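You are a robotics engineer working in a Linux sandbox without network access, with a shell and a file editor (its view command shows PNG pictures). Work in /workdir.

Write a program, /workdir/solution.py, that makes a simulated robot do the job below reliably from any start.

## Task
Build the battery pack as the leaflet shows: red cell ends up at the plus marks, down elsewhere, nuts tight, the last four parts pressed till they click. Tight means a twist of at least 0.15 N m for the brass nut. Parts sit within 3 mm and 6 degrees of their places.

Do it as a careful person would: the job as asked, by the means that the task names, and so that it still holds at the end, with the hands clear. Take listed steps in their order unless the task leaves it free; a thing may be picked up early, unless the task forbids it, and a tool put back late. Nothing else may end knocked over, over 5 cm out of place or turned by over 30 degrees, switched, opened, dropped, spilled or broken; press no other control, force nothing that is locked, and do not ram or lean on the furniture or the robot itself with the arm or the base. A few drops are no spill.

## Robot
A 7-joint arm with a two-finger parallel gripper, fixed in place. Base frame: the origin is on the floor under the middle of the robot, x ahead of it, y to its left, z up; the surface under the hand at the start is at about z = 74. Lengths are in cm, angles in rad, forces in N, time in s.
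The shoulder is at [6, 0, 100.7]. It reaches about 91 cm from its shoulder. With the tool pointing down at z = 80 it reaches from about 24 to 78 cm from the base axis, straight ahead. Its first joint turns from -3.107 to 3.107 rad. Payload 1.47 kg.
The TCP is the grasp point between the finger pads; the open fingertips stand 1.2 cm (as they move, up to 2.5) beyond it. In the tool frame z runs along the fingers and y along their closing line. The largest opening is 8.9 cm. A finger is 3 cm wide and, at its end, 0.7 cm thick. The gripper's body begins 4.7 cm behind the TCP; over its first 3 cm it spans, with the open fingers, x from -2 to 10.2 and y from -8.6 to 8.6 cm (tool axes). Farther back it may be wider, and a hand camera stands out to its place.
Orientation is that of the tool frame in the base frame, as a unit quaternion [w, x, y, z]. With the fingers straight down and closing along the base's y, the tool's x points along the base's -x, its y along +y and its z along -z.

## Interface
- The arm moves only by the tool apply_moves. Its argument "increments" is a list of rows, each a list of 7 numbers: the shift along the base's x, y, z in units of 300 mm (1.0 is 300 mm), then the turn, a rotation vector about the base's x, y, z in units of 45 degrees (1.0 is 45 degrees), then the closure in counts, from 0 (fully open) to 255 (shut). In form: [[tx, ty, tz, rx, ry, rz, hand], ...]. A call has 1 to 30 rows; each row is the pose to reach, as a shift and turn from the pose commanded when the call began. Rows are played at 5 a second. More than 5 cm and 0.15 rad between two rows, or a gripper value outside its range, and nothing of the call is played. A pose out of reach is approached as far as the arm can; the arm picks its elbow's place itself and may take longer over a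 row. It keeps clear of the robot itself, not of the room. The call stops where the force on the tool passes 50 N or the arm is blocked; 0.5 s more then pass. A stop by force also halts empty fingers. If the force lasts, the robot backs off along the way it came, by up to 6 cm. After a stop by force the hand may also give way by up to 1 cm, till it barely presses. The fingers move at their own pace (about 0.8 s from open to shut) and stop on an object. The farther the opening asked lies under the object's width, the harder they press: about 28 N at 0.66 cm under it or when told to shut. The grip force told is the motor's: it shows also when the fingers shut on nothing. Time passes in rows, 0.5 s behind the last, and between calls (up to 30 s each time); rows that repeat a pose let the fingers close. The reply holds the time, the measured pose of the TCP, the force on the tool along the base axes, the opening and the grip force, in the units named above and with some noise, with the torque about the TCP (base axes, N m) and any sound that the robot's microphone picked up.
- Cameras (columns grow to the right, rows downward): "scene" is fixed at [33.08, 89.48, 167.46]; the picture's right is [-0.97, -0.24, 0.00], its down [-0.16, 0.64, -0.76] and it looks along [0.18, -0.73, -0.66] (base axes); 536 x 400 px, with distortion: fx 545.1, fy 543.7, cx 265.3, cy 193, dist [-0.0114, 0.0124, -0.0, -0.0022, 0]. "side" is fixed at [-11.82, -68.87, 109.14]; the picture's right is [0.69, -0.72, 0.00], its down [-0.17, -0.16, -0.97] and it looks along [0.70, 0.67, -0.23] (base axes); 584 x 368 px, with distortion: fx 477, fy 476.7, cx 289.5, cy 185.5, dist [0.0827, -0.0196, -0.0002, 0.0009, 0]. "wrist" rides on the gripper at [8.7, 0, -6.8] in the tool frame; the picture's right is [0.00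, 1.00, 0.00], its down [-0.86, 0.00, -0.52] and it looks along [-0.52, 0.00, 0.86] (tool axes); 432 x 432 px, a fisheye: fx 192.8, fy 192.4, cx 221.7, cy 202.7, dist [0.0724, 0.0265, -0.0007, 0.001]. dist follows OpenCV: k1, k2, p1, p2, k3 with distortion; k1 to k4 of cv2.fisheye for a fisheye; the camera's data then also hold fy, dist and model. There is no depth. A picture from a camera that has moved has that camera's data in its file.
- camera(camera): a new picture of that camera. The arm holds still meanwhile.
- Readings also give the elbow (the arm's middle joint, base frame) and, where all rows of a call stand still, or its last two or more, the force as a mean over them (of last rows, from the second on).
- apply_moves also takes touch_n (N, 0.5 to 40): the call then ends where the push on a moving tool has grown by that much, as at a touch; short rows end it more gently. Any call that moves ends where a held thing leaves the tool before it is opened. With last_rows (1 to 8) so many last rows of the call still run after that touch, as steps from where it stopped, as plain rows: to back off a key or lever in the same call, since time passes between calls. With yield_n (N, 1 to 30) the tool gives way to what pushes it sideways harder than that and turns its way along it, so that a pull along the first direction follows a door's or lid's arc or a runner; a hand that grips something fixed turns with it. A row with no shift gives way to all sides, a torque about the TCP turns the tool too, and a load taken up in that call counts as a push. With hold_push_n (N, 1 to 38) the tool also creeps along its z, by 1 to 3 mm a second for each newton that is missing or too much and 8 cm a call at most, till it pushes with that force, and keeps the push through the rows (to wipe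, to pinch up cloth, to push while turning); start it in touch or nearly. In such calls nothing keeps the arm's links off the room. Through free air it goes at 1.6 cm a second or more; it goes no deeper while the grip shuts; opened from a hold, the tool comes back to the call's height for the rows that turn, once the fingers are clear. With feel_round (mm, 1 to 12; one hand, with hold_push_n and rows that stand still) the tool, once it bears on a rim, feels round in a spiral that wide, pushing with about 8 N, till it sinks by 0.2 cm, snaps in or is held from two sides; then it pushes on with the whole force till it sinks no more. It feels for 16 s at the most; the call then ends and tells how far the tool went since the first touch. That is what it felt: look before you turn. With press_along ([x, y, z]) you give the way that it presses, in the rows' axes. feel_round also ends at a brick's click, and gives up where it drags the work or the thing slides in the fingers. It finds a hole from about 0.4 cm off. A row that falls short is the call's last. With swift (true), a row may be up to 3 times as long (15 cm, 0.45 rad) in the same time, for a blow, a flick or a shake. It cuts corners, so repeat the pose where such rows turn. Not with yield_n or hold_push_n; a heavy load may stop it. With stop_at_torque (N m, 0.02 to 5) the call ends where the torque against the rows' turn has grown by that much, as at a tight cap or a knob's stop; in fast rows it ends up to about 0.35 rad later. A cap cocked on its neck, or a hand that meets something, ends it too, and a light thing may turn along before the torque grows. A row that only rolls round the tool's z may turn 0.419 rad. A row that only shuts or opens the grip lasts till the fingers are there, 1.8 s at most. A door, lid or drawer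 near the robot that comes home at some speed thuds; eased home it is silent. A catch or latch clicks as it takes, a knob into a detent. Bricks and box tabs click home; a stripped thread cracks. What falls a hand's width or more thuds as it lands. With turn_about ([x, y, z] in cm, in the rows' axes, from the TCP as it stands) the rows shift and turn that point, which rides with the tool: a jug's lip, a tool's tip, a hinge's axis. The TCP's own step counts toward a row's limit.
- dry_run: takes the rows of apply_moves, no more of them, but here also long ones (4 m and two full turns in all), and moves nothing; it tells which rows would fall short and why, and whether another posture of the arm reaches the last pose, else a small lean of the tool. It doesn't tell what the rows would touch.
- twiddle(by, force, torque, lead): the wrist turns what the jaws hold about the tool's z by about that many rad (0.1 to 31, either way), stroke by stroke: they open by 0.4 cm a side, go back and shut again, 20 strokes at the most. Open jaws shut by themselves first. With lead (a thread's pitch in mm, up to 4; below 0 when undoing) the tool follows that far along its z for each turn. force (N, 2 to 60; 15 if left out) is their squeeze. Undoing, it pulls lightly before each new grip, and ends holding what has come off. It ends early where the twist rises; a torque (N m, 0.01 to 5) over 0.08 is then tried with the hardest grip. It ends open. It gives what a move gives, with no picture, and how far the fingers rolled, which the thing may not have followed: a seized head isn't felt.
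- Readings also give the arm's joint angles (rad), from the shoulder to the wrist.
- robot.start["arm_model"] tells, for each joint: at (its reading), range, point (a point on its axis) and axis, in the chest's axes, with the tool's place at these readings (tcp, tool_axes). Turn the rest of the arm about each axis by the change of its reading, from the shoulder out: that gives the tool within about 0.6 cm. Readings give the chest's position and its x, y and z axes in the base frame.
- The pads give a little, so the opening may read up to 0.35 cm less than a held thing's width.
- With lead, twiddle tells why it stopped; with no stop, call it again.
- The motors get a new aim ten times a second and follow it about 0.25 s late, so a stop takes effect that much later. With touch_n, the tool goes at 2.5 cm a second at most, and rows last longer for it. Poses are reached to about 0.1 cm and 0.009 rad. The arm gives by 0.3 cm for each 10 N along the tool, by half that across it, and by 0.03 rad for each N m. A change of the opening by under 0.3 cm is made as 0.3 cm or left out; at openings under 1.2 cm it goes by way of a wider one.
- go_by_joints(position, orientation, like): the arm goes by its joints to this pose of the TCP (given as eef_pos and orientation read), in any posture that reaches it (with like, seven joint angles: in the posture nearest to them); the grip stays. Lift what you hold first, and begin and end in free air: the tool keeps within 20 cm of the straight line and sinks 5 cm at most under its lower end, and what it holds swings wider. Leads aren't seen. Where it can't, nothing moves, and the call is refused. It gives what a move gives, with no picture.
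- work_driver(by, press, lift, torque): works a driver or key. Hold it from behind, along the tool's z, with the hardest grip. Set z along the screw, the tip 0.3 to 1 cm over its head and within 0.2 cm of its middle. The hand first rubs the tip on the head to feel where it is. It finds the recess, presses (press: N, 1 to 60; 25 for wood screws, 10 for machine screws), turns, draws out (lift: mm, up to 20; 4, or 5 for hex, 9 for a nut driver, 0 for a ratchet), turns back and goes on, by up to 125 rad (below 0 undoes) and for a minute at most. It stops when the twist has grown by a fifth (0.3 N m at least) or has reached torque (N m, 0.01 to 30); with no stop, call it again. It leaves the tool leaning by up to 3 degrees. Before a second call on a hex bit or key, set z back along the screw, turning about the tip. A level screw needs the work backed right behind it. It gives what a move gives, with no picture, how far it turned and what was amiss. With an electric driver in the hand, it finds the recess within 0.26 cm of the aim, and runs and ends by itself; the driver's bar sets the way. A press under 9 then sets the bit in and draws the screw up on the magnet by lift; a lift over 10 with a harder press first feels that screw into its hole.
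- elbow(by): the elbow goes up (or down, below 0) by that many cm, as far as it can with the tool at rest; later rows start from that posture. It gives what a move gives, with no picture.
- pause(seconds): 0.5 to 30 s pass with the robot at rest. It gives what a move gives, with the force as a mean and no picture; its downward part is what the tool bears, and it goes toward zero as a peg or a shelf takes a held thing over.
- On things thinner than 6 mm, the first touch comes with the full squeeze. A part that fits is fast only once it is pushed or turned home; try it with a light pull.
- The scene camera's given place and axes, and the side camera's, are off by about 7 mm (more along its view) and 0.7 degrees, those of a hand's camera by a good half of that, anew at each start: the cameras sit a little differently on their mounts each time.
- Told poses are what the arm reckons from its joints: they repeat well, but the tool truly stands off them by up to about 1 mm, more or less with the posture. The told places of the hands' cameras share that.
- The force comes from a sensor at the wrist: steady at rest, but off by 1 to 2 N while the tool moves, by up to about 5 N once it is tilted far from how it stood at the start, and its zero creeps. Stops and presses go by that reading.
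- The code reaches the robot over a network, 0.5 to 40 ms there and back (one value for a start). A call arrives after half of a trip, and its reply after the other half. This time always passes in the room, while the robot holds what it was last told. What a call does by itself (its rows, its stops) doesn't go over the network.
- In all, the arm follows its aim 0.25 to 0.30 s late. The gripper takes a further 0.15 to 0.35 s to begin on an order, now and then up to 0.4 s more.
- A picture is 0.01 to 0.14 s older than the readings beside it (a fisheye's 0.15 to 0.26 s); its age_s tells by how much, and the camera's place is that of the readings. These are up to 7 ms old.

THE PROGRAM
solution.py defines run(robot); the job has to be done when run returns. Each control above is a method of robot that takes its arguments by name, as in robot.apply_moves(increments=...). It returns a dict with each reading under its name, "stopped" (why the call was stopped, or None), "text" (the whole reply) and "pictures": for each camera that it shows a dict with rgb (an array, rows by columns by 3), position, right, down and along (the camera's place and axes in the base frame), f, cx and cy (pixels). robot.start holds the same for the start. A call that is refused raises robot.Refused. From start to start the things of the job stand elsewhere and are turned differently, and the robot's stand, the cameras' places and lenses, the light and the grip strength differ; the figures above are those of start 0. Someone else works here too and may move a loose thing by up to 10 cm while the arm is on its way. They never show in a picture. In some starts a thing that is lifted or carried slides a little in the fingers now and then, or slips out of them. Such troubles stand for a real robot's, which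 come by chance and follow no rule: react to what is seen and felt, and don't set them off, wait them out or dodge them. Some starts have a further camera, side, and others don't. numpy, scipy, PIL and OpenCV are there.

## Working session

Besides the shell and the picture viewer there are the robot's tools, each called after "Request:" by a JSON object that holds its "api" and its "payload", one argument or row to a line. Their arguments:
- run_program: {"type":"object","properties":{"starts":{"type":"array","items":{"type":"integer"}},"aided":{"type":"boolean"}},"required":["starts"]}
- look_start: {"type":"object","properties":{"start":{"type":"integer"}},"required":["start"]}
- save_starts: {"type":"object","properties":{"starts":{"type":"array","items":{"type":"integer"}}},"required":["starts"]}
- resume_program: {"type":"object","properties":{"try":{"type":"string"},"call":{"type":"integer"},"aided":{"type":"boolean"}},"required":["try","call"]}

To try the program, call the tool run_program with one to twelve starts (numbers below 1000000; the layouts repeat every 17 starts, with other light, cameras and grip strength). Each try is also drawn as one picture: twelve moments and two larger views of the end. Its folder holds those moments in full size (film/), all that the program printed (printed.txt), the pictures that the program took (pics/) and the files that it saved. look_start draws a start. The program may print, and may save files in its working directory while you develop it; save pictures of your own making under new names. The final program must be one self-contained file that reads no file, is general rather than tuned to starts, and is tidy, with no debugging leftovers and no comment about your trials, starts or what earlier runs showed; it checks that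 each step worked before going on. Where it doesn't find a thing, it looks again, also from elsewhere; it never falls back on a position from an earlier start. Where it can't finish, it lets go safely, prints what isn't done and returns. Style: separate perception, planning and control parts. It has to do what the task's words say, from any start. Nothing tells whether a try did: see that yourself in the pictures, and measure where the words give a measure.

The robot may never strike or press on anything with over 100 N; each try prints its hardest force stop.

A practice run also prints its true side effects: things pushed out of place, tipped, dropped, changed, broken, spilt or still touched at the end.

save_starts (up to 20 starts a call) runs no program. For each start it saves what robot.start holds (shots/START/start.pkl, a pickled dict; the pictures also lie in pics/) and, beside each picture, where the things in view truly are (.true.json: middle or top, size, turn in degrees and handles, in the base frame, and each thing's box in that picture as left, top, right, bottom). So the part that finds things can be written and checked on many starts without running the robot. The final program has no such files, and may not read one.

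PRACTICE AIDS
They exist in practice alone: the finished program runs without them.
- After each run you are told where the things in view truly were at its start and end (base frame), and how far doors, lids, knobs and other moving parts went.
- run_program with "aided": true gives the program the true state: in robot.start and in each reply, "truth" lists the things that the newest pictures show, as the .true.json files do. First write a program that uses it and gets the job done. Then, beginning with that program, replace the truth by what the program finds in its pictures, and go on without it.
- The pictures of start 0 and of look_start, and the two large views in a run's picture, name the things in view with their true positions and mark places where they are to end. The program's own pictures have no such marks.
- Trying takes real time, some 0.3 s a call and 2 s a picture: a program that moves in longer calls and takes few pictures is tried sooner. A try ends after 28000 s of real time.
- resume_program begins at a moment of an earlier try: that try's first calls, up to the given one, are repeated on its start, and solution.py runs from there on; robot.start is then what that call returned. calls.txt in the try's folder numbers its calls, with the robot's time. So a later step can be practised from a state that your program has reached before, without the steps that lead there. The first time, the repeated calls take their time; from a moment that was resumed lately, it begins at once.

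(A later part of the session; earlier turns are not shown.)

```bash
cd /workdir && cat src/00_head.py src/10_kit.py
```

```text
"""Builds the battery pack of the leaflet: cells, contact plate, nuts, circuit board, case, cap and fuse.

The file has five parts: geometry, the shapes of the kit, perception, planning and control.
Lengths are in cm, angles in rad, forces in N; poses are 4 x 4 matrices in the robot's base frame.
"""
import contextlib
import functools
import itertools
from dataclasses import dataclass

import cv2
import numpy as np
from numpy.linalg import inv, norm
from scipy.spatial.transform import Rotation

# ======================================================================================================
# Geometry
# ======================================================================================================

X, Y, Z = np.eye(3)


def vec(*values):
    return np.array(values, float)


def unit(v):
    return v / (norm(v, axis=-1, keepdims=True) + 1e-12)


def wrap(angle):
    return (angle + np.pi) % (2 * np.pi) - np.pi


def rot(rotvec):
    rotvec = np.array(rotvec, float)
    return Rotation.from_rotvec(rotvec.reshape(-1, 3)).as_matrix().reshape(*rotvec.shape, 3)


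def rotvec_of(matrix):
    return Rotation.from_matrix(matrix).as_rotvec()


def about(axis, angles):
    """Rotation matrices about an axis, one for each angle."""
    return rot(np.multiply.outer(angles, axis))


def pose(position=(0, 0, 0), rotation=np.eye(3)):
    T = np.zeros(np.broadcast_shapes(np.shape(position)[:-1], rotation.shape[:-2]) + (4, 4))
    T[..., :3, :3], T[..., :3, 3], T[..., 3, 3] = rotation, position, 1
    return T


def turn(axis, angles):
    return pose(rotation=about(axis, angles))


def apply(T, points):
    """Points moved by a pose, or by each pose of a stack."""
    if T.ndim == 2:
        return np.asarray(points, float) @ T[:3, :3].T + T[:3, 3]
    return points @ T[..., :3, :3].swapaxes(-1, -2) + T[..., None, :3, 3]


def moved(T, shift=(0, 0, 0), rotvec=(0, 0, 0)):
    """T shifted along, and turned in place about, the base's axes."""
    return pose(T[..., :3, 3] + shift, rot(rotvec) @ T[..., :3, :3])


def difference(T, start):
    """Shift and rotation vector that take `start` to T."""
    return np.r_[T[:3, 3] - start[:3, 3], rotvec_of(T[:3, :3] @ start[:3, :3].T)]


def apart(T, other):
    """The distance and the angle between two poses."""
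    return norm(difference(T, other).reshape(2, 3), axis=1)


def angle_between(a, b):
    return np.arctan2(norm(np.cross(a, b), axis=-1), (a * b).sum(-1))


def swing(a, b):
    """Rotation vector of the shortest turn from direction a to direction b."""
    return unit(np.cross(a, b)) * angle_between(a, b)[..., None]


def heading(v):
    return np.arctan2(v[..., 1], v[..., 0])


def middle_of(points):
    return (points.min(0) + points.max(0)) / 2


def spaced(low, high, step):
    return np.linspace(low, high, max(2, int(np.ceil((high - low) / step)) + 1))


class Box:
    """A block along its owner's axes. `look` names its colour; without one it is not searched for."""

    def __init__(self, x, y, z, look=None):
        spans = [(-s / 2, s / 2) if np.isscalar(s) else sorted(s) for s in (x, y, z)]
        self.low, self.high = np.array(spans, float).T
        self.look = look

    def outline(self, eye, step):
        """Points of the outline seen from `eye`, with the directions along it and out of it.

        Edges beside a face that shows as a mere sliver are left out, as the picture blurs the two sides together.
        """
        facing = [eye < self.low, eye > self.high]
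        ends = [self.low, self.high]
        rows = [np.zeros((0, 9))]
        for k, a, b in itertools.product(range(3), (0, 1), (0, 1)):
            i, j = (k + 1) % 3, (k + 2) % 3
            length = self.high[k] - self.low[k]
            count = int(length / step)
            if facing[a][i] != facing[b][j] and count:
                edge = np.zeros((count, 9))
                edge[:, k] = self.low[k] + length * (np.arange(count) + 1) / (count + 1)
                edge[:, [i, j, 3 + k, 6 + i, 6 + j]] = ends[a][i], ends[b][j], 1, 2 * a - 1, 2 * b - 1
                face, across = (i, j) if facing[a][i] else (j, i)
                breadth = (self.high - self.low)[across] * np.abs(unit(eye - edge[:, :3])[:, face]) / step
                rows.append(edge[(breadth < 0.25) | (breadth > 1.4)])
        return np.vstack(rows)

    def hides(self, eye, points):
        way = points - eye
        way[np.abs(way) < 1e-9] = 1e-9
        margin = np.minimum(0.01, (self.high - self.low) / 2)
        a, b = (self.low + margin - eye) / way, (self.high - margin - eye) / way
        enter, leave = np.minimum(a, b).max(1), np.maximum(a, b).min(1)
        return (enter < leave) & (enter < 1) & (leave > 0)

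    def distance(self, points):
        beyond = np.maximum(self.low - points, points - self.high)
        return norm(np.maximum(beyond, 0), axis=-1) + np.minimum(beyond.max(-1), 0)

    def surface(self, step):
        grid = np.stack(np.meshgrid(*[spaced(a, b, step) for a, b in zip(self.low, self.high)]), -1).reshape(-1, 3)
        return grid[self.distance(grid) > -1e-6]


class Rod:
    """A cylinder along its owner's z; with no length it is a disc that is seen from the `side` only."""

    def __init__(self, diameter, z, look=None, at=(0, 0), side=1):
        self.radius, self.at, self.look, self.side = diameter / 2, vec(*at), look, side
        self.z = (z, z) if np.isscalar(z) else sorted(z)

    def outline(self, eye, step):
        count = max(10, int(2 * np.pi * self.radius / step))
        angles = np.arange(count) * 2 * np.pi / count
        radial = np.c_[np.cos(angles), np.sin(angles), np.zeros(count)]
        axis = vec(*self.at, 0)
        rim = axis + self.radius * radial
        if self.z[0] == self.z[1]:
            disc = np.c_[rim + self.z[0] * Z, np.cross(Z, radial), radial]
            return disc[unit(eye - disc[:, :3])[:, 2] * self.side > 0.3]
        wall_seen = ((eye - rim) * radial).sum(1) > 0
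        rows = []
        for z, sign in zip(self.z, (-1, 1)):
            edge = np.c_[rim + z * Z, np.cross(Z, radial), radial + sign * Z]
            rows.append(edge[wall_seen != ((eye[2] - z) * sign > 0)])
        away = norm(eye[:2] - self.at)
        if away > self.radius:
            heights = spaced(*self.z, step / unit(vec(away, eye[2] - np.mean(self.z)))[0])[1:-1]
            for sign in (-1, 1):
                out = rot(Z * (heading(eye - axis) + sign * np.arccos(self.radius / away)))[:, 0]
                line = np.tile(np.r_[axis + self.radius * out, Z, out], (len(heights), 1))
                line[:, 2] = heights
                rows.append(line)
        return np.vstack(rows)

    def hides(self, eye, points):
        if self.z[0] == self.z[1]:
            return np.zeros(len(points), bool)
        way = points - eye
        way[np.abs(way) < 1e-9] = 1e-9
        off = eye[:2] - self.at
        square, along = (way[:, :2] ** 2).sum(1), way[:, :2] @ off
        root = np.sqrt(np.maximum(along ** 2 - square * (off @ off - (self.radius - 0.01) ** 2), 0))
        a, b = (self.z[0] + 0.01 - eye[2]) / way[:, 2], (self.z[1] - 0.01 - eye[2]) / way[:, 2]
        enter = np.maximum((-along - root) / square, np.minimum(a, b))
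        leave = np.minimum((-along + root) / square, np.maximum(a, b))
        return (enter < leave) & (enter < 1) & (leave > 0)

    def distance(self, points):
        across = norm(points[..., :2] - self.at, axis=-1) - self.radius
        along = np.maximum(self.z[0] - points[..., 2], points[..., 2] - self.z[1])
        return np.hypot(np.maximum(across, 0), np.maximum(along, 0)) + np.minimum(np.maximum(across, along), 0)

    def surface(self, step):
        angles = spaced(0, 2 * np.pi, min(0.8, step / self.radius))[:-1]
        ring = self.at + self.radius * np.c_[np.cos(angles), np.sin(angles)]
        rings = [np.c_[ring, np.full(len(ring), z)] for z in spaced(*self.z, step)]
        return np.vstack(rings + [[[*self.at, z] for z in self.z]])


class Shape:
    """A rigid thing made of boxes and rods."""

    def __init__(self, *solids):
        self.solids = solids
        self.points = np.vstack([s.surface(0.7) for s in solids])
        self.middle = middle_of(self.points)
        self.radius = norm(self.points - self.middle, axis=1).max()

    def fine_points(self):
        return np.vstack([s.surface(0.15) for s in self.solids])

    def hides(self, eye, points):
        return np.any([s.hides(eye, points) for s in self.solids], axis=0)

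    def distance(self, points):
        return np.min([s.distance(points) for s in self.solids], axis=0)

    def outline(self, eye, step):
        """The unhidden outline rows of all coloured solids, and the index of the solid of each row."""
        parts = [(i, s.outline(eye, step)) for i, s in enumerate(self.solids) if s.look]
        rows = np.vstack([r for _, r in parts])
        owner = np.concatenate([np.full(len(r), i) for i, r in parts])
        free = ~self.hides(eye, rows[:, :3])
        return rows[free], owner[free]


# ======================================================================================================
# The shapes of the hand and of the kit
# ======================================================================================================

FULL_OPENING = 8.87
GRIP_GAP = 1.1
CAMERA_IN_TOOL = pose((8.626, 0.043, -6.747), rot((-0.426, -0.426, 1.5283)))


def finger_reach(opening):
    """How far the fingertips stand beyond the TCP; they swing on links of 5.5 cm."""
    return float(np.sqrt(5.5 ** 2 - (opening / 2 - 0.9) ** 2) - 3.0)


def finger_pair(x, y, z, look=None):
    return [Box(x, (side * y[0], side * y[1]), z, look) for side in (-1, 1)]


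@functools.cache
def finger_pads(opening):
    """The pads as the hand camera sees them; the plain boxes mask where they meet their links."""
    half, tip = opening / 2 + 0.035, finger_reach(opening) - 0.1
    return Shape(*finger_pair(3.0, (half, half + 0.74), (tip - 3.3, tip), "dark"),
                 *finger_pair(4.0, (half + 0.4, half + 2), (-6, tip - 1.9)),
                 *finger_pair(4.0, (half - 0.5, half + 2), (-6, tip - 3.1)))


@functools.cache
def hand_screen(opening):
    """What the hand hides from its own camera, with a small margin."""
    half, tip = opening / 2, finger_reach(opening)
    return Shape(Box(8, 12, (-14, -4.9)),
                 *finger_pair(3.4, (half - 0.05, half + 0.9), (tip - 4.5, tip + 0.15)),
                 *finger_pair(2.2, (half, half + 1.8), (tip - 4.5, tip - 1.5)),
                 *finger_pair(3.4, (half - 1.0, half + 2.8), (-6, tip - 4.0)),
                 *finger_pair(2.0, (0, half + 7), (-8, tip - 5.6)))


@functools.cache
def finger_points(width):
    """Points around the room that the fingers take as they shut on a thing of this width, the tips first."""
    inner, outer, tip = width / 2 + 0.15, (width + GRIP_GAP) / 2, finger_reach(width)
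    solids = [(box, 0.5) for box in finger_pair(3.0, (inner, outer + 0.75), (tip - 4, tip))]
    solids += [(box, 0.6) for box in finger_pair(1.8, (outer + 0.9, outer + 1.45), (tip - 4, tip - 1.05))]
    solids += [(box, 1.0) for box in finger_pair(2.9, (inner - 0.6, outer + 2.6), (-4.7, tip - 4))]
    points = np.vstack([box.surface(step) for box, step in solids])
    return points[np.argsort(-points[:, 2], kind="stable")]


HAND_BODY = np.vstack([solid.surface(1.8) for solid in (
    Box(5.2, 15, (-12, -4.7)), Box((2.6, 7.2), 2, (-14, -9)), Box((7.2, 11), 3.2, (-10.2, -6.2)),
    Box((-7.5, 4.5), 9, (-24, -12)))])

POCKETS = [(2.35 * column, y) for y in (1.3, -1.3) for column in range(-2, 3)]
STUDS = [(-6.6, 0), (6.6, 0)]

# The holder's frame lies on the bench: x to the right as seen from the front, y to the back.
HOLDER_TOP = Shape(Box(16.15, 5.5, (1.7, 3.1)), *[Rod(2.07, 3.1, "dark", at) for at in POCKETS],
                   *[Rod(0.5, (3.1, 9.45), "grey", at) for at in STUDS])
HOLDER = Shape(*HOLDER_TOP.solids, Box(22.9, 10.8, (0, 0.85)), Box(20.9, 8.9, (0.85, 1.68)),
               Box(16.9, 6.2, (1.7, 1.7), "grey"))
RACK_HOLE = Shape(Rod(3.2, (0, 2.5)))
CELL = Shape(Rod(1.76, (-3.25, 1.95), "blue"), Rod(1.76, (1.95, 3.18), "red"),
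             Rod(0.67, 3.2, "white"), Rod(1.47, -3.25, "bright", side=-1))
PLATE = Shape(Box(15.38, 4.89, (0, 0.6), "white"), *[Rod(0.66, 0.6, "dark", at) for at in STUDS],
              *[Rod(0.6, (0.6, 1.7), at=(x, 0)) for x in (-3.3, 3.3)])
NUT = Shape(Rod(2.16, (-0.75, 0.75), "yellow"), Rod(0.6, 0.75, "dark"), Rod(0.6, -0.75, "dark", side=-1))
BOARD = Shape(Box(8.2, 4.02, (0, 0.2), "green"), Box(2.9, 2.0, (0.2, 1.3)), Box(2.88, 1.98, (1.3, 1.3), "bright"),
              *[Box((x - 0.33, x + 0.33), (y - 0.33, y + 0.33), (0.2, 0.2), "red")
                for x in (-3.5, 3.5) for y in (-1.4, 1.4)])
CASE = Shape(Box(16.63, 5.95, (0, 8.63), "green"), Box((-0.46, 2.86), 2.34, (8.63, 10.02), "grey"),
             Box((-6.78, -3.22), 1.58, (8.63, 10.0), "grey"), Box((-6.39, -3.61), 0.52, (10.0, 10.0), "dark"))
CAP = Shape(Box(4.0, 3.03, (0, 1.62), "red"))
FUSE = Shape(Box(2.96, 0.84, (1.18, 3.4)), *[Box(2.88, (y, y), (1.22, 3.36), "yellow") for y in (-0.43, 0.43)],
             *[Box((x - 0.42, x + 0.42), 0.1, (0.02, 1.21), "grey") for x in (-0.8, 0.8)])


@dataclass(eq=False)
class Pinch:
    """Two opposite faces that the fingers can take: those of a box, across one of its axes."""
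    box: Box
    axis: int
    cost: float = 0.0

    @property
    def width(self):
        return float((self.box.high - self.box.low)[self.axis])


@dataclass(eq=False)
class Kind:
    name: str
    count: int
    shape: Shape
    colours: tuple          # the colours that it is found by, the main one first
    rests: list             # the orientations in which it can stand or lie
    wobble: float           # how far it may lean from these
    twins: np.ndarray       # the turns that make no difference to it
    pinches: list
    flips: tuple = ()       # the axes of half turns after which it looks nearly, but not quite, the same

    def paint(self):
        """For each of its colours, grey included, the points of the surface that have it."""
        solids = {colour: [s for s in self.shape.solids if s.look == colour] for colour in (*self.colours, "grey")}
        return {colour: np.vstack([s.surface(self.shape.radius / 4) for s in group])
                for colour, group in solids.items() if group}

    def body(self):
        """The points of the surface that it is found by."""
        return np.vstack([self.paint[colour] for colour in self.colours])


UPRIGHT, LYING = about(X, vec(0, np.pi / 2))
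ONE_WAY, TWO_WAYS, ALL_ROUND = (turn(Z, np.arange(n) * 2 * np.pi / n) for n in (1, 2, 24))

KINDS = {kind.name: kind for kind in (
    Kind("case", 1, CASE, ("green",), [UPRIGHT, LYING], 0.06, ONE_WAY,
         [Pinch(Box(5, 6.0, (4.5, 8.65)), 1), Pinch(Box((-0.5, 2.9), 2.34, (8.65, 10.05)), 0, 0.5)], (X, Y, Z)),
    Kind("plate", 1, PLATE, ("white",), [UPRIGHT], 0.2, TWO_WAYS,
         [Pinch(Box(15.4, 4.93, (-0.1, 0.6)), 1)] +
         [Pinch(Box((x - 0.3, x + 0.3), 0.3, (0.6, 1.7)), 0, 1.2) for x in (-3.3, 3.3)]),
    Kind("board", 1, BOARD, ("green",), [UPRIGHT], 0.3, TWO_WAYS,
         [Pinch(Box(2.82, 2.0, (0.2, 1.3)), k) for k in (0, 1)] + [Pinch(Box(8.2, 4.02, (-0.3, 0.2)), 1, 0.7)]),
    Kind("cap", 1, CAP, ("red",), [UPRIGHT], 0.1, TWO_WAYS, [Pinch(Box(4.1, 3.07, (0, 1.7)), k) for k in (0, 1)]),
    Kind("fuse", 1, FUSE, ("yellow",), [LYING, UPRIGHT], 0.15, TWO_WAYS,
         [Pinch(Box(2.92, 0.85, (1.25, 3.35)), k) for k in (0, 1)], (X,)),
    Kind("cell", 10, CELL, ("blue", "red"), [UPRIGHT, LYING], 0.02, ALL_ROUND, [Pinch(Box(0.6, 1.82, 6.4), 1)], (X,)),
    Kind("nut", 2, NUT, ("yellow",), [UPRIGHT, LYING], 0.04, ALL_ROUND, [Pinch(Box(0.6, 2.16, 1.5), 1)]))}


@dataclass(eq=False)
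class Seat:
    """Where a part belongs. Heights are counted from there."""
    name: str
    kind: Kind
    base: str               # the kind of thing in whose frame the pose is given
    pose: np.ndarray
    mouth: float            # where the part begins to go in
    release: float          # where it is let go
    button: tuple = None    # the point of the part that is pressed till it clicks


def cell_seat(index):
    """The leaflet marks the first, third and fifth pocket of each row with a plus."""
    row, column = divmod(index, 5)
    return Seat(f"cell {column + 1} of the {('back', 'front')[row]} row", KINDS["cell"], "holder",
                pose((*POCKETS[index], 4.5), about(X, np.pi * (column % 2))), 1.85, 1.3)


CELL_SEATS = [cell_seat(index) for index in range(10)]
PLATE_SEAT = Seat("the contact plate", KINDS["plate"], "holder", pose(Z * 7.8), 1.7, 0.0)
NUT_SEATS = [Seat(f"the {side} nut", KINDS["nut"], "holder", pose((*at, 9.75)), 0.5, 0.0)
             for side, at in zip(("left", "right"), STUDS)]
CLICK_SEATS = [Seat("the circuit board", KINDS["board"], "plate", pose(Z * 0.88), 0.82, 0.17, (0, 0, 1.3)),
               Seat("the case", KINDS["case"], "holder", pose(Z * 1.94), 8.1, 0.13, (0.3, 0, 10.05)),
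               Seat("the cap", KINDS["cap"], "case", pose((1.2, 0, 8.7)), 1.35, 0.21, (0, 0, 1.75)),
               Seat("the fuse", KINDS["fuse"], "case", pose((-5, 0, 8.8)), 1.2, 0.62, (0, 0, 3.35))]
THREAD_PITCH = 0.1
TIGHT_NUT_HEIGHT = 9.13
```

```bash
cd /workdir && cat src/50_arm.py src/60_hand.py src/70_job.py
```

```text
# ======================================================================================================
# Control: the arm
# ======================================================================================================


class Trouble(Exception):
    """A step did not go as planned."""


class Missing(Exception):
    """A part is nowhere to be found."""


def closure_for(opening):
    return int(np.clip(round((9.0 - opening) / 0.0356), 0, 255)) if opening else 255


class Arm:
    """Moves to absolute poses and keeps the newest readings."""

    def __init__(self, robot):
        self.robot = robot
        self.mount = Mount()
        self.closure = 0
        self.clicks = 0
        self.note(robot.start)

    def note(self, reading):
        w, x, y, z = reading["orientation"]
        self.tool = pose(reading["eef_pos"], Rotation.from_quat([x, y, z, w]).as_matrix())
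        self.opening = reading["gripper_width"]
        self.force = vec(*reading["contact_force"])
        self.joints = vec(*reading["joint angles"])
        self.clicks += any(sound in str(reading.get("heard")) for sound in ("snap", "click"))
        return reading

    def call(self, control, **arguments):
        try:
            return self.note(getattr(self.robot, control)(**arguments))
        except self.robot.Refused as refusal:
            raise Trouble(f"{control} was refused: {refusal}") from refusal

    def play(self, changes, **options):
        """One call with rows of shift and turn; returns why it stopped, or None."""
        rows = [[*(c[:3] / 30).tolist(), *(c[3:] / (np.pi / 4)).tolist(), self.closure] for c in changes]
        return self.call("apply_moves", increments=rows, **options)["stopped"]

    def follow(self, waypoints, step=3.0, **options):
        """Go through the waypoints in straight lines, `step` cm a row; returns whether a touch ended that."""
        poses = subdivide([self.tool, *waypoints], step, 0.13)
        while poses:
            rows = subdivide([self.tool, *poses[:25]], 4.5, 0.145)
            stopped = self.play([difference(T, self.tool) for T in rows], **options)
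            if stopped and "as much as was asked" in stopped:
                return True
            if stopped or (apart(rows[-1], self.tool) > (0.7, 0.05)).any():
                raise Trouble(stopped or "the arm fell short of its aim")
            poses = poses[25:]
        return False

    def feel_to(self, T, step=0.1):
        """Go slowly toward a pose; returns whether something was touched on the way."""
        return self.follow([T], step, touch_n=4)

    def settle(self, T):
        """Take out the small error that is left after a move."""
        for _ in range(3):
            if (apart(T, self.tool) < (0.055, 0.006)).all():
                return
            self.follow([T])

    def set_opening(self, opening):
        if closure_for(opening) != self.closure:
            self.closure = closure_for(opening)
            self.play([np.zeros(6)])

    def press(self, line, limit=42):
        """Push straight down from a touch till something clicks or the force reaches the limit, and ease off.

        Under load the arm gives sideways too, so each step steers the tool back onto the pose `line`.
        """
        clicks, rest = self.clicks, self.force
        drift, total = np.zeros(6), np.zeros(6)
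        for count in range(16):
            load = self.force - rest
            if self.clicks > clicks or norm(load) > limit - 1.5:
                break
            error = (difference(line, self.tool) + np.r_[0.02 * load, 0, 0, 0]) * (1, 1, 0, 1, 1, 1)
            step = error + drift - np.r_[Z * min(0.35, 0.05 * (limit - norm(load))), 0, 0, 0]
            drift, total = drift + 0.5 * error * (count > 0), total + step
            if self.play([step]):
                return
        self.play([-total * share for share in (0.25, 0.5, 0.75, 1)])

    def twiddle(self, angle, torque):
        reply = self.call("twiddle", by=float(np.clip(angle, 0.1, 31)), force=15, torque=torque, lead=10 * THREAD_PITCH)
        self.closure = closure_for(self.opening)
        return reply

    def withdraw(self):
        """Take the hand up and clear of the work."""
        with contextlib.suppress(Trouble):
            self.follow([moved(self.tool, Z * 12)])
            self.set_opening(FULL_OPENING)

    def look(self):
        self.call("pause", seconds=0.5)
        view = View(self.robot.camera(camera="wrist")["pictures"]["wrist"], self.mount, opening=round(self.opening, 2))
        view.tool = view.told @ inv(CAMERA_IN_TOOL)
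        return view


# ======================================================================================================
# Control: looking around
# ======================================================================================================


class Lookout:
    """Takes the hand camera where it is needed, and keeps the scene up to date."""

    def __init__(self, arm, reach):
        self.arm, self.reach = arm, reach
        self.scene = self.planner = None

    def travel(self, goal, load=None):
        """Go over everything to above a pose; `load` holds the points of what is carried, in the tool's frame."""
        fingers = finger_points(round(min(self.arm.opening, FULL_OPENING - GRIP_GAP), 1))
        points = fingers if load is None else np.vstack([fingers, load])
        self.arm.follow(self.planner.route(self.arm.tool, self.arm.joints[6], goal, points), 4.0)

    def look_from(self, tools):
        """Pictures from poses high over the bench."""
        views = []
        for tool in tools:
            rise = moved(self.arm.tool, Z * max(0, tool[2, 3] - self.arm.tool[2, 3]))
            self.arm.follow(self.reach.way(rise, self.arm.joints[6], tool), 4.0)
            views.append(self.arm.look())
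        return views

    def sweep(self, holder):
        """Pictures of the whole bench around the holder."""
        bearing, height = self.reach.bearing(holder[:3, 3]), holder[2, 3] + 30
        return self.look_from(self.reach.tool(bearing + aside, radius, height, lean=lean)
                              for radius, lean, span in ((43, 0.12, -0.75), (56, 0.3, 0.7), (72, 0.35, -0.55))
                              for aside in np.linspace(span, -span, 5))

    def circle(self, holder):
        """Pictures of the holder from all round."""
        tools = []
        for spin, tilt, height in ((0, 0, 24), (2.3, 0.3, 18), (0.8, 0.3, 17), (-0.8, 0, 17), (-2.3, 0.3, 17)):
            rotation = downward(self.reach.bearing(holder[:3, 3]) + spin) @ rot(Y * tilt)
            sight, camera = rotation @ vec(-0.35, 0, 0.93), rotation @ CAMERA_IN_TOOL[:3, 3]
            tools.append(pose(apply(holder, Z * 3) + sight * (height - 3 + camera[2]) / sight[2] - camera, rotation))
        return self.look_from(tools)

    def first_glimpses(self):
        """Yield the pictures of the fixed cameras, and then pictures from all round the robot."""
        for name, picture in self.arm.robot.start["pictures"].items():
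            if name != "wrist":
                yield View(picture, Mount())
        ahead = self.reach.bearing(self.arm.tool[:3, 3])
        for aside in (0, 0.6, -0.6, -1.2, 1.2):
            yield from self.look_from([self.reach.tool(ahead + aside, 50, NOMINAL_BENCH + 36, lean=0.3)])

    def find_holder(self):
        """Find the holder, calibrate the hand camera on it, and take stock of the bench."""
        for glimpse in self.first_glimpses():
            balance_colours(glimpse)
            guess = spot_holder(glimpse)
            if guess is None:
                continue
            views = self.sweep(guess)
            close = self.circle(guess)
            balance_colours(close[0])
            for view in close:
                holder = spot_holder(view, guess[:2, 3], 20)
                holder = calibrate(close + views, guess if holder is None else holder)
                if rate_shape(close, HOLDER, holder).score > 0.65:
                    self.scene = Scene(holder)
                    self.planner = Planner(self.scene, self.reach)
                    return self.scene.survey(close + views)
        raise Trouble("the holder was not found")

    def survey(self):
        self.travel(self.reach.tool(self.reach.bearing(self.arm.tool[:3, 3]), 50, self.scene.bench + 25))
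        self.scene.survey(self.sweep(self.scene.holder))

    def inspect(self, point, doubted=None):
        """Look at a point from close by and all round; a `doubted` part is searched for afresh."""
        views = []
        for tool in self.planner.outlooks(point, vec(-2, 0, 2) * np.copysign(1, self.arm.joints[6])):
            self.travel(tool)
            views.append(self.arm.look())
        if norm(point[:2] - self.scene.holder[:2, 3]) < 8:
            self.scene.follow_holder(views)
        if doubted is not None:
            self.scene.reconsider(views, doubted)
        self.scene.update(views, point, 6, 15)


# ======================================================================================================
# Control: handling parts
# ======================================================================================================


class Handler:
    """Carries, inserts, presses and screws."""

    def __init__(self, lookout):
        self.lookout, self.arm, self.scene = lookout, lookout.arm, lookout.scene

    def transfer(self, part, plan, depth=0.0):
        """Carry out a plan that ends `depth` cm inside a seat, and look at what came of it."""
        try:
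            held, seen = self.pick(part, plan)
            self.scene.parts.remove(part)
            try:
                self.place(part, held, seen, plan.goal, depth)
            except Trouble:
                if self.holds(plan.width):
                    self.place(part, held, seen, part.pose, 0.0)
                raise
        finally:
            self.let_go()
        self.lookout.inspect(part.middle)

    def holds(self, width):
        return self.arm.closure == 255 and abs(self.arm.opening - width) < 0.3

    def pick(self, part, plan):
        """Grip a part. Returns its pose in the tool's frame, as reckoned and as the hand camera sees it."""
        arm = self.arm
        arm.set_opening(plan.width + GRIP_GAP)
        standoff = moved(plan.pick, 2.5 * way_out(plan.pick))
        self.lookout.travel(standoff)
        if not arm.feel_to(standoff, 0.5):
            now = glance(arm.look(), part, self.scene.things(part))
            if now.count > 15 and (now.score < 0.3 or apart(now.pose, part.pose)[0] > 0.5):
                raise Trouble(f"the {part.kind.name} has moved")
            if arm.feel_to(plan.pick, 0.25):
                arm.follow([moved(arm.tool, 0.06 * Z)])
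        if apart(arm.tool, plan.pick)[0] > 0.35:
            self.scene.raster.heap(self.scene.bumps, apply(arm.tool, finger_points(plan.width)[:TIP_POINTS]))
            raise Trouble(f"the fingers met something beside the {part.kind.name}")
        held = inv(arm.tool) @ part.pose
        held[1, 3] = (inv(plan.pick) @ part.pose)[1, 3]
        arm.set_opening(0)
        if not self.holds(plan.width):
            raise Trouble(f"the fingers did not close on the {part.kind.name}")
        return held, fit_in_hand(arm.look(), part.kind, held)

    def place(self, part, held, seen, goal, depth):
        """Bring the held part to the goal, allowing for how it has slid in the fingers."""
        arm, width = self.arm, self.arm.opening
        self.lookout.travel(goal @ inv(held), apply(held, part.kind.shape.points))
        for _ in range(3):
            arm.feel_to(moved(goal, Z * (depth + 1.5)) @ inv(held), 0.5)
            now = fit_in_hand(arm.look(), part.kind, seen.pose)
            slide = now.pose @ inv(seen.pose)
            if now.score < 0.6 * seen.score or norm(apply(now.pose - seen.pose, part.kind.body), axis=1).max() < 0.15:
                break
            held, seen = slide @ held, now
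        if not self.holds(width):
            raise Trouble(f"the {part.kind.name} has slipped out of the fingers")
        self.insert(goal @ inv(held), depth)
        part.pose = arm.tool @ held
        self.scene.parts.append(part)

    def insert(self, tool, depth):
        """Lower the tool to a pose; if the part lands on the seat's rim, try again in small circles around."""
        arm, height = self.arm, depth
        rings = [about(Z, np.arange(n) * 2 * np.pi / n) @ X * radius for n, radius in ((1, 0), (6, 0.17), (10, 0.34))]
        for offset in np.vstack(rings):
            above = moved(tool, offset + Z * (height + 0.4))
            if not arm.feel_to(above, 0.3):
                arm.settle(above)
            arm.feel_to(moved(tool, offset - Z * 0.1), 0.1 if depth < 3 else 0.2)
            height = arm.tool[2, 3] - tool[2, 3]
            if height < 0.25 or not depth:
                return
            arm.follow([moved(arm.tool, Z * 0.4)])
        raise Trouble("the part does not go in")

    def let_go(self):
        if self.arm.closure == 255:
            self.arm.set_opening(self.arm.opening + GRIP_GAP)
        self.arm.follow([moved(self.arm.tool, 2.5 * way_out(self.arm.tool))], 1.0)

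    def reach_down(self, point, opening):
        """Bring the fingertips to just over a point of the pack; returns the tool's pose with them at that point."""
        self.arm.set_opening(opening)
        tool = pose(point + Z * finger_reach(opening), downward(heading(self.scene.holder[:3, 1])))
        self.lookout.travel(tool)
        if self.arm.feel_to(moved(tool, Z * 1.3), 0.5):
            raise Trouble("something is in the way over the pack")
        self.arm.settle(moved(tool, Z * 1.3))
        return tool

    def press(self, point):
        """Press a point with the shut fingers; returns whether something clicked."""
        clicks = self.arm.clicks
        tool = self.reach_down(point, 0)
        if self.arm.feel_to(moved(tool, -Z * 0.8), 0.15):
            self.arm.press(tool)
        self.arm.follow([moved(tool, Z * 2.5)], 1.0)
        return self.arm.clicks > clicks

    def screw(self, nut, angle, torque):
        """Turn a nut down for one spell, by `angle` at most; returns how far it went and whether it met the torque."""
        tool = self.reach_down(nut.middle - Z * 0.35, 3.3)
        if self.arm.feel_to(tool, 0.25) and self.arm.tool[2, 3] > tool[2, 3] + 0.3:
            raise Trouble("the fingers do not get down beside the nut")
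        reply = self.arm.twiddle(angle, torque)
        self.let_go()
        return reply["fingers rolled"], "torque asked for" in str(reply["stopped"])


# ======================================================================================================
# Control: the leaflet's steps
# ======================================================================================================


class Builder:
    """Works through the leaflet and checks each step before the next."""

    ATTEMPTS = 9

    def __init__(self, lookout):
        self.lookout, self.scene, self.planner = lookout, lookout.scene, lookout.planner
        self.handler = Handler(lookout)
        self.nuts = []

    def steps(self):
        steps = [(f"placing {seat.name}", functools.partial(self.seat, seat)) for seat in (*CELL_SEATS, PLATE_SEAT)]
        steps += [(f"screwing on {seat.name}", functools.partial(self.screw_on, seat)) for seat in NUT_SEATS]
        steps += [("tightening the nuts", self.tighten)]
        return steps + [(f"clicking in {seat.name}", functools.partial(self.click_in, seat)) for seat in CLICK_SEATS]

    def seat(self, seat):
        """Bring a part into its seat, and return it once it is seen there."""
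        for _ in range(self.ATTEMPTS):
            try:
                if self.scene.part_in(seat) is None:
                    self.advance(self.fetch(seat), seat)
            except Trouble as trouble:
                print(f"While placing {seat.name}: {trouble}")
                self.lookout.inspect(vec(*self.lookout.arm.tool[:2, 3], self.scene.bench))
            part = self.scene.part_in(seat)
            if part is not None:
                part.seated = True
                return part
        raise Trouble(f"{seat.name} could not be placed")

    def fetch(self, seat):
        """The loose part that suits a seat best, freshly looked at."""
        def awkwardness(part):
            return 100 * angle_between(part.pose[:3, 2], seat.pose[:3, 2]) + norm(part.middle - self.scene.holder[:3, 3])

        searches = [self.uncover, self.lookout.survey]
        for _ in range(self.ATTEMPTS):
            part = min(self.scene.loose(seat.kind), key=awkwardness, default=None)
            if (part is None or awkwardness(part) > 280) and self.scene.lacks(seat.kind) and searches:
                searches.pop()()
            elif part is not None:
                self.lookout.inspect(part.middle, part)
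                if part in self.scene.parts:
                    return part
        raise Missing(f"no {seat.kind.name} was found")

    def uncover(self):
        """Lay aside the parts that are propped up on something, which may be a missing part."""
        for part in self.scene.loose():
            if part.kind.name in ("plate", "board") and part.points[:, 2].max() > self.scene.bench + 2.1:
                self.lookout.inspect(part.middle, part)
                if part in self.scene.parts:
                    self.lay_aside(part)

    def lay_aside(self, part):
        plan, spot = self.planner.to_bench(part), part.middle
        if plan is None:
            raise Trouble(f"the {part.kind.name} cannot be gripped")
        self.handler.transfer(part, plan)
        self.lookout.inspect(spot)

    def advance(self, part, seat):
        """Take the part to its seat, or to a spot from which that is easier, or clear the way to it."""
        blockers = self.scene.covers(part)
        if not blockers:
            plan = self.planner.to_seat(part, seat)
            if plan:
                return self.handler.transfer(part, plan, seat.mouth - seat.release)
            plan = self.planner.to_bench(part, seat.pose[:3, :3])
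            if plan:
                return self.handler.transfer(part, plan)
            blockers = sorted((p for p in self.scene.loose() if p is not part and p.distance(part) < 5),
                              key=part.distance)
        if not blockers:
            raise Trouble(f"the {part.kind.name} cannot be gripped")
        self.lookout.inspect(blockers[0].middle, blockers[0])
        if blockers[0] in self.scene.parts:
            self.lay_aside(blockers[0])

    def turn_nut(self, nut, angle, torque):
        """Turn a nut by the angle or till it meets the torque; returns how far it went and whether it met it."""
        total = 0.0
        for _ in range(self.ATTEMPTS):
            rolled, met = self.handler.screw(nut, angle - total, torque)
            total += rolled
            nut.pose[2, 3] = max(nut.pose[2, 3] - THREAD_PITCH * rolled / (2 * np.pi),
                                 self.scene.bench + TIGHT_NUT_HEIGHT)
            if met or total > angle - 1.5:
                break
        return total, met

    def screw_on(self, seat):
        """Run a nut down to just over the plate; tightened alone, it would lever the plate off."""
        for _ in range(4):
            nut = self.seat(seat)
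            gap = nut.middle[2] - self.scene.bench - TIGHT_NUT_HEIGHT
            if gap < 0.3:
                return self.nuts.append(nut)
            self.turn_nut(nut, 2 * np.pi * min(gap - 0.1, 0.5) / THREAD_PITCH, 0.05)
            nut.seated = False
            self.lookout.inspect(nut.middle)
        raise Trouble(f"{seat.name} does not take the thread")

    def tighten(self):
        """Snug both nuts, then tighten them in turn till neither gives any more."""
        for nut in self.nuts[::-1]:
            self.turn_nut(nut, 25, 0.05)
        for _ in range(4):
            results = [self.turn_nut(nut, 12, 0.25) for nut in self.nuts]
            if all(met and rolled < 0.3 for rolled, met in results):
                return
        raise Trouble("the nuts do not get tight")

    def click_in(self, seat):
        for _ in range(3):
            part = self.seat(seat)
            clicked = self.handler.press(apply(part.pose, seat.button))
            part.seated = False
            self.lookout.inspect(part.middle)
            if clicked and self.scene.part_in(seat):
                return self.seat(seat)
        raise Trouble(f"{seat.name} does not click")


def run(robot):
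    arm = Arm(robot)
    lookout = Lookout(arm, Reach(robot.start))
    steps = [("the whole job", None)]
    try:
        lookout.find_holder()
        steps = Builder(lookout).steps()
        while steps:
            steps[0][1]()
            steps.pop(0)
        print("The battery pack is built.")
    except (Trouble, Missing) as trouble:
        print(f"Stopped: {trouble}. Not done: {', '.join(name for name, _ in steps)}.")
    arm.withdraw()
```

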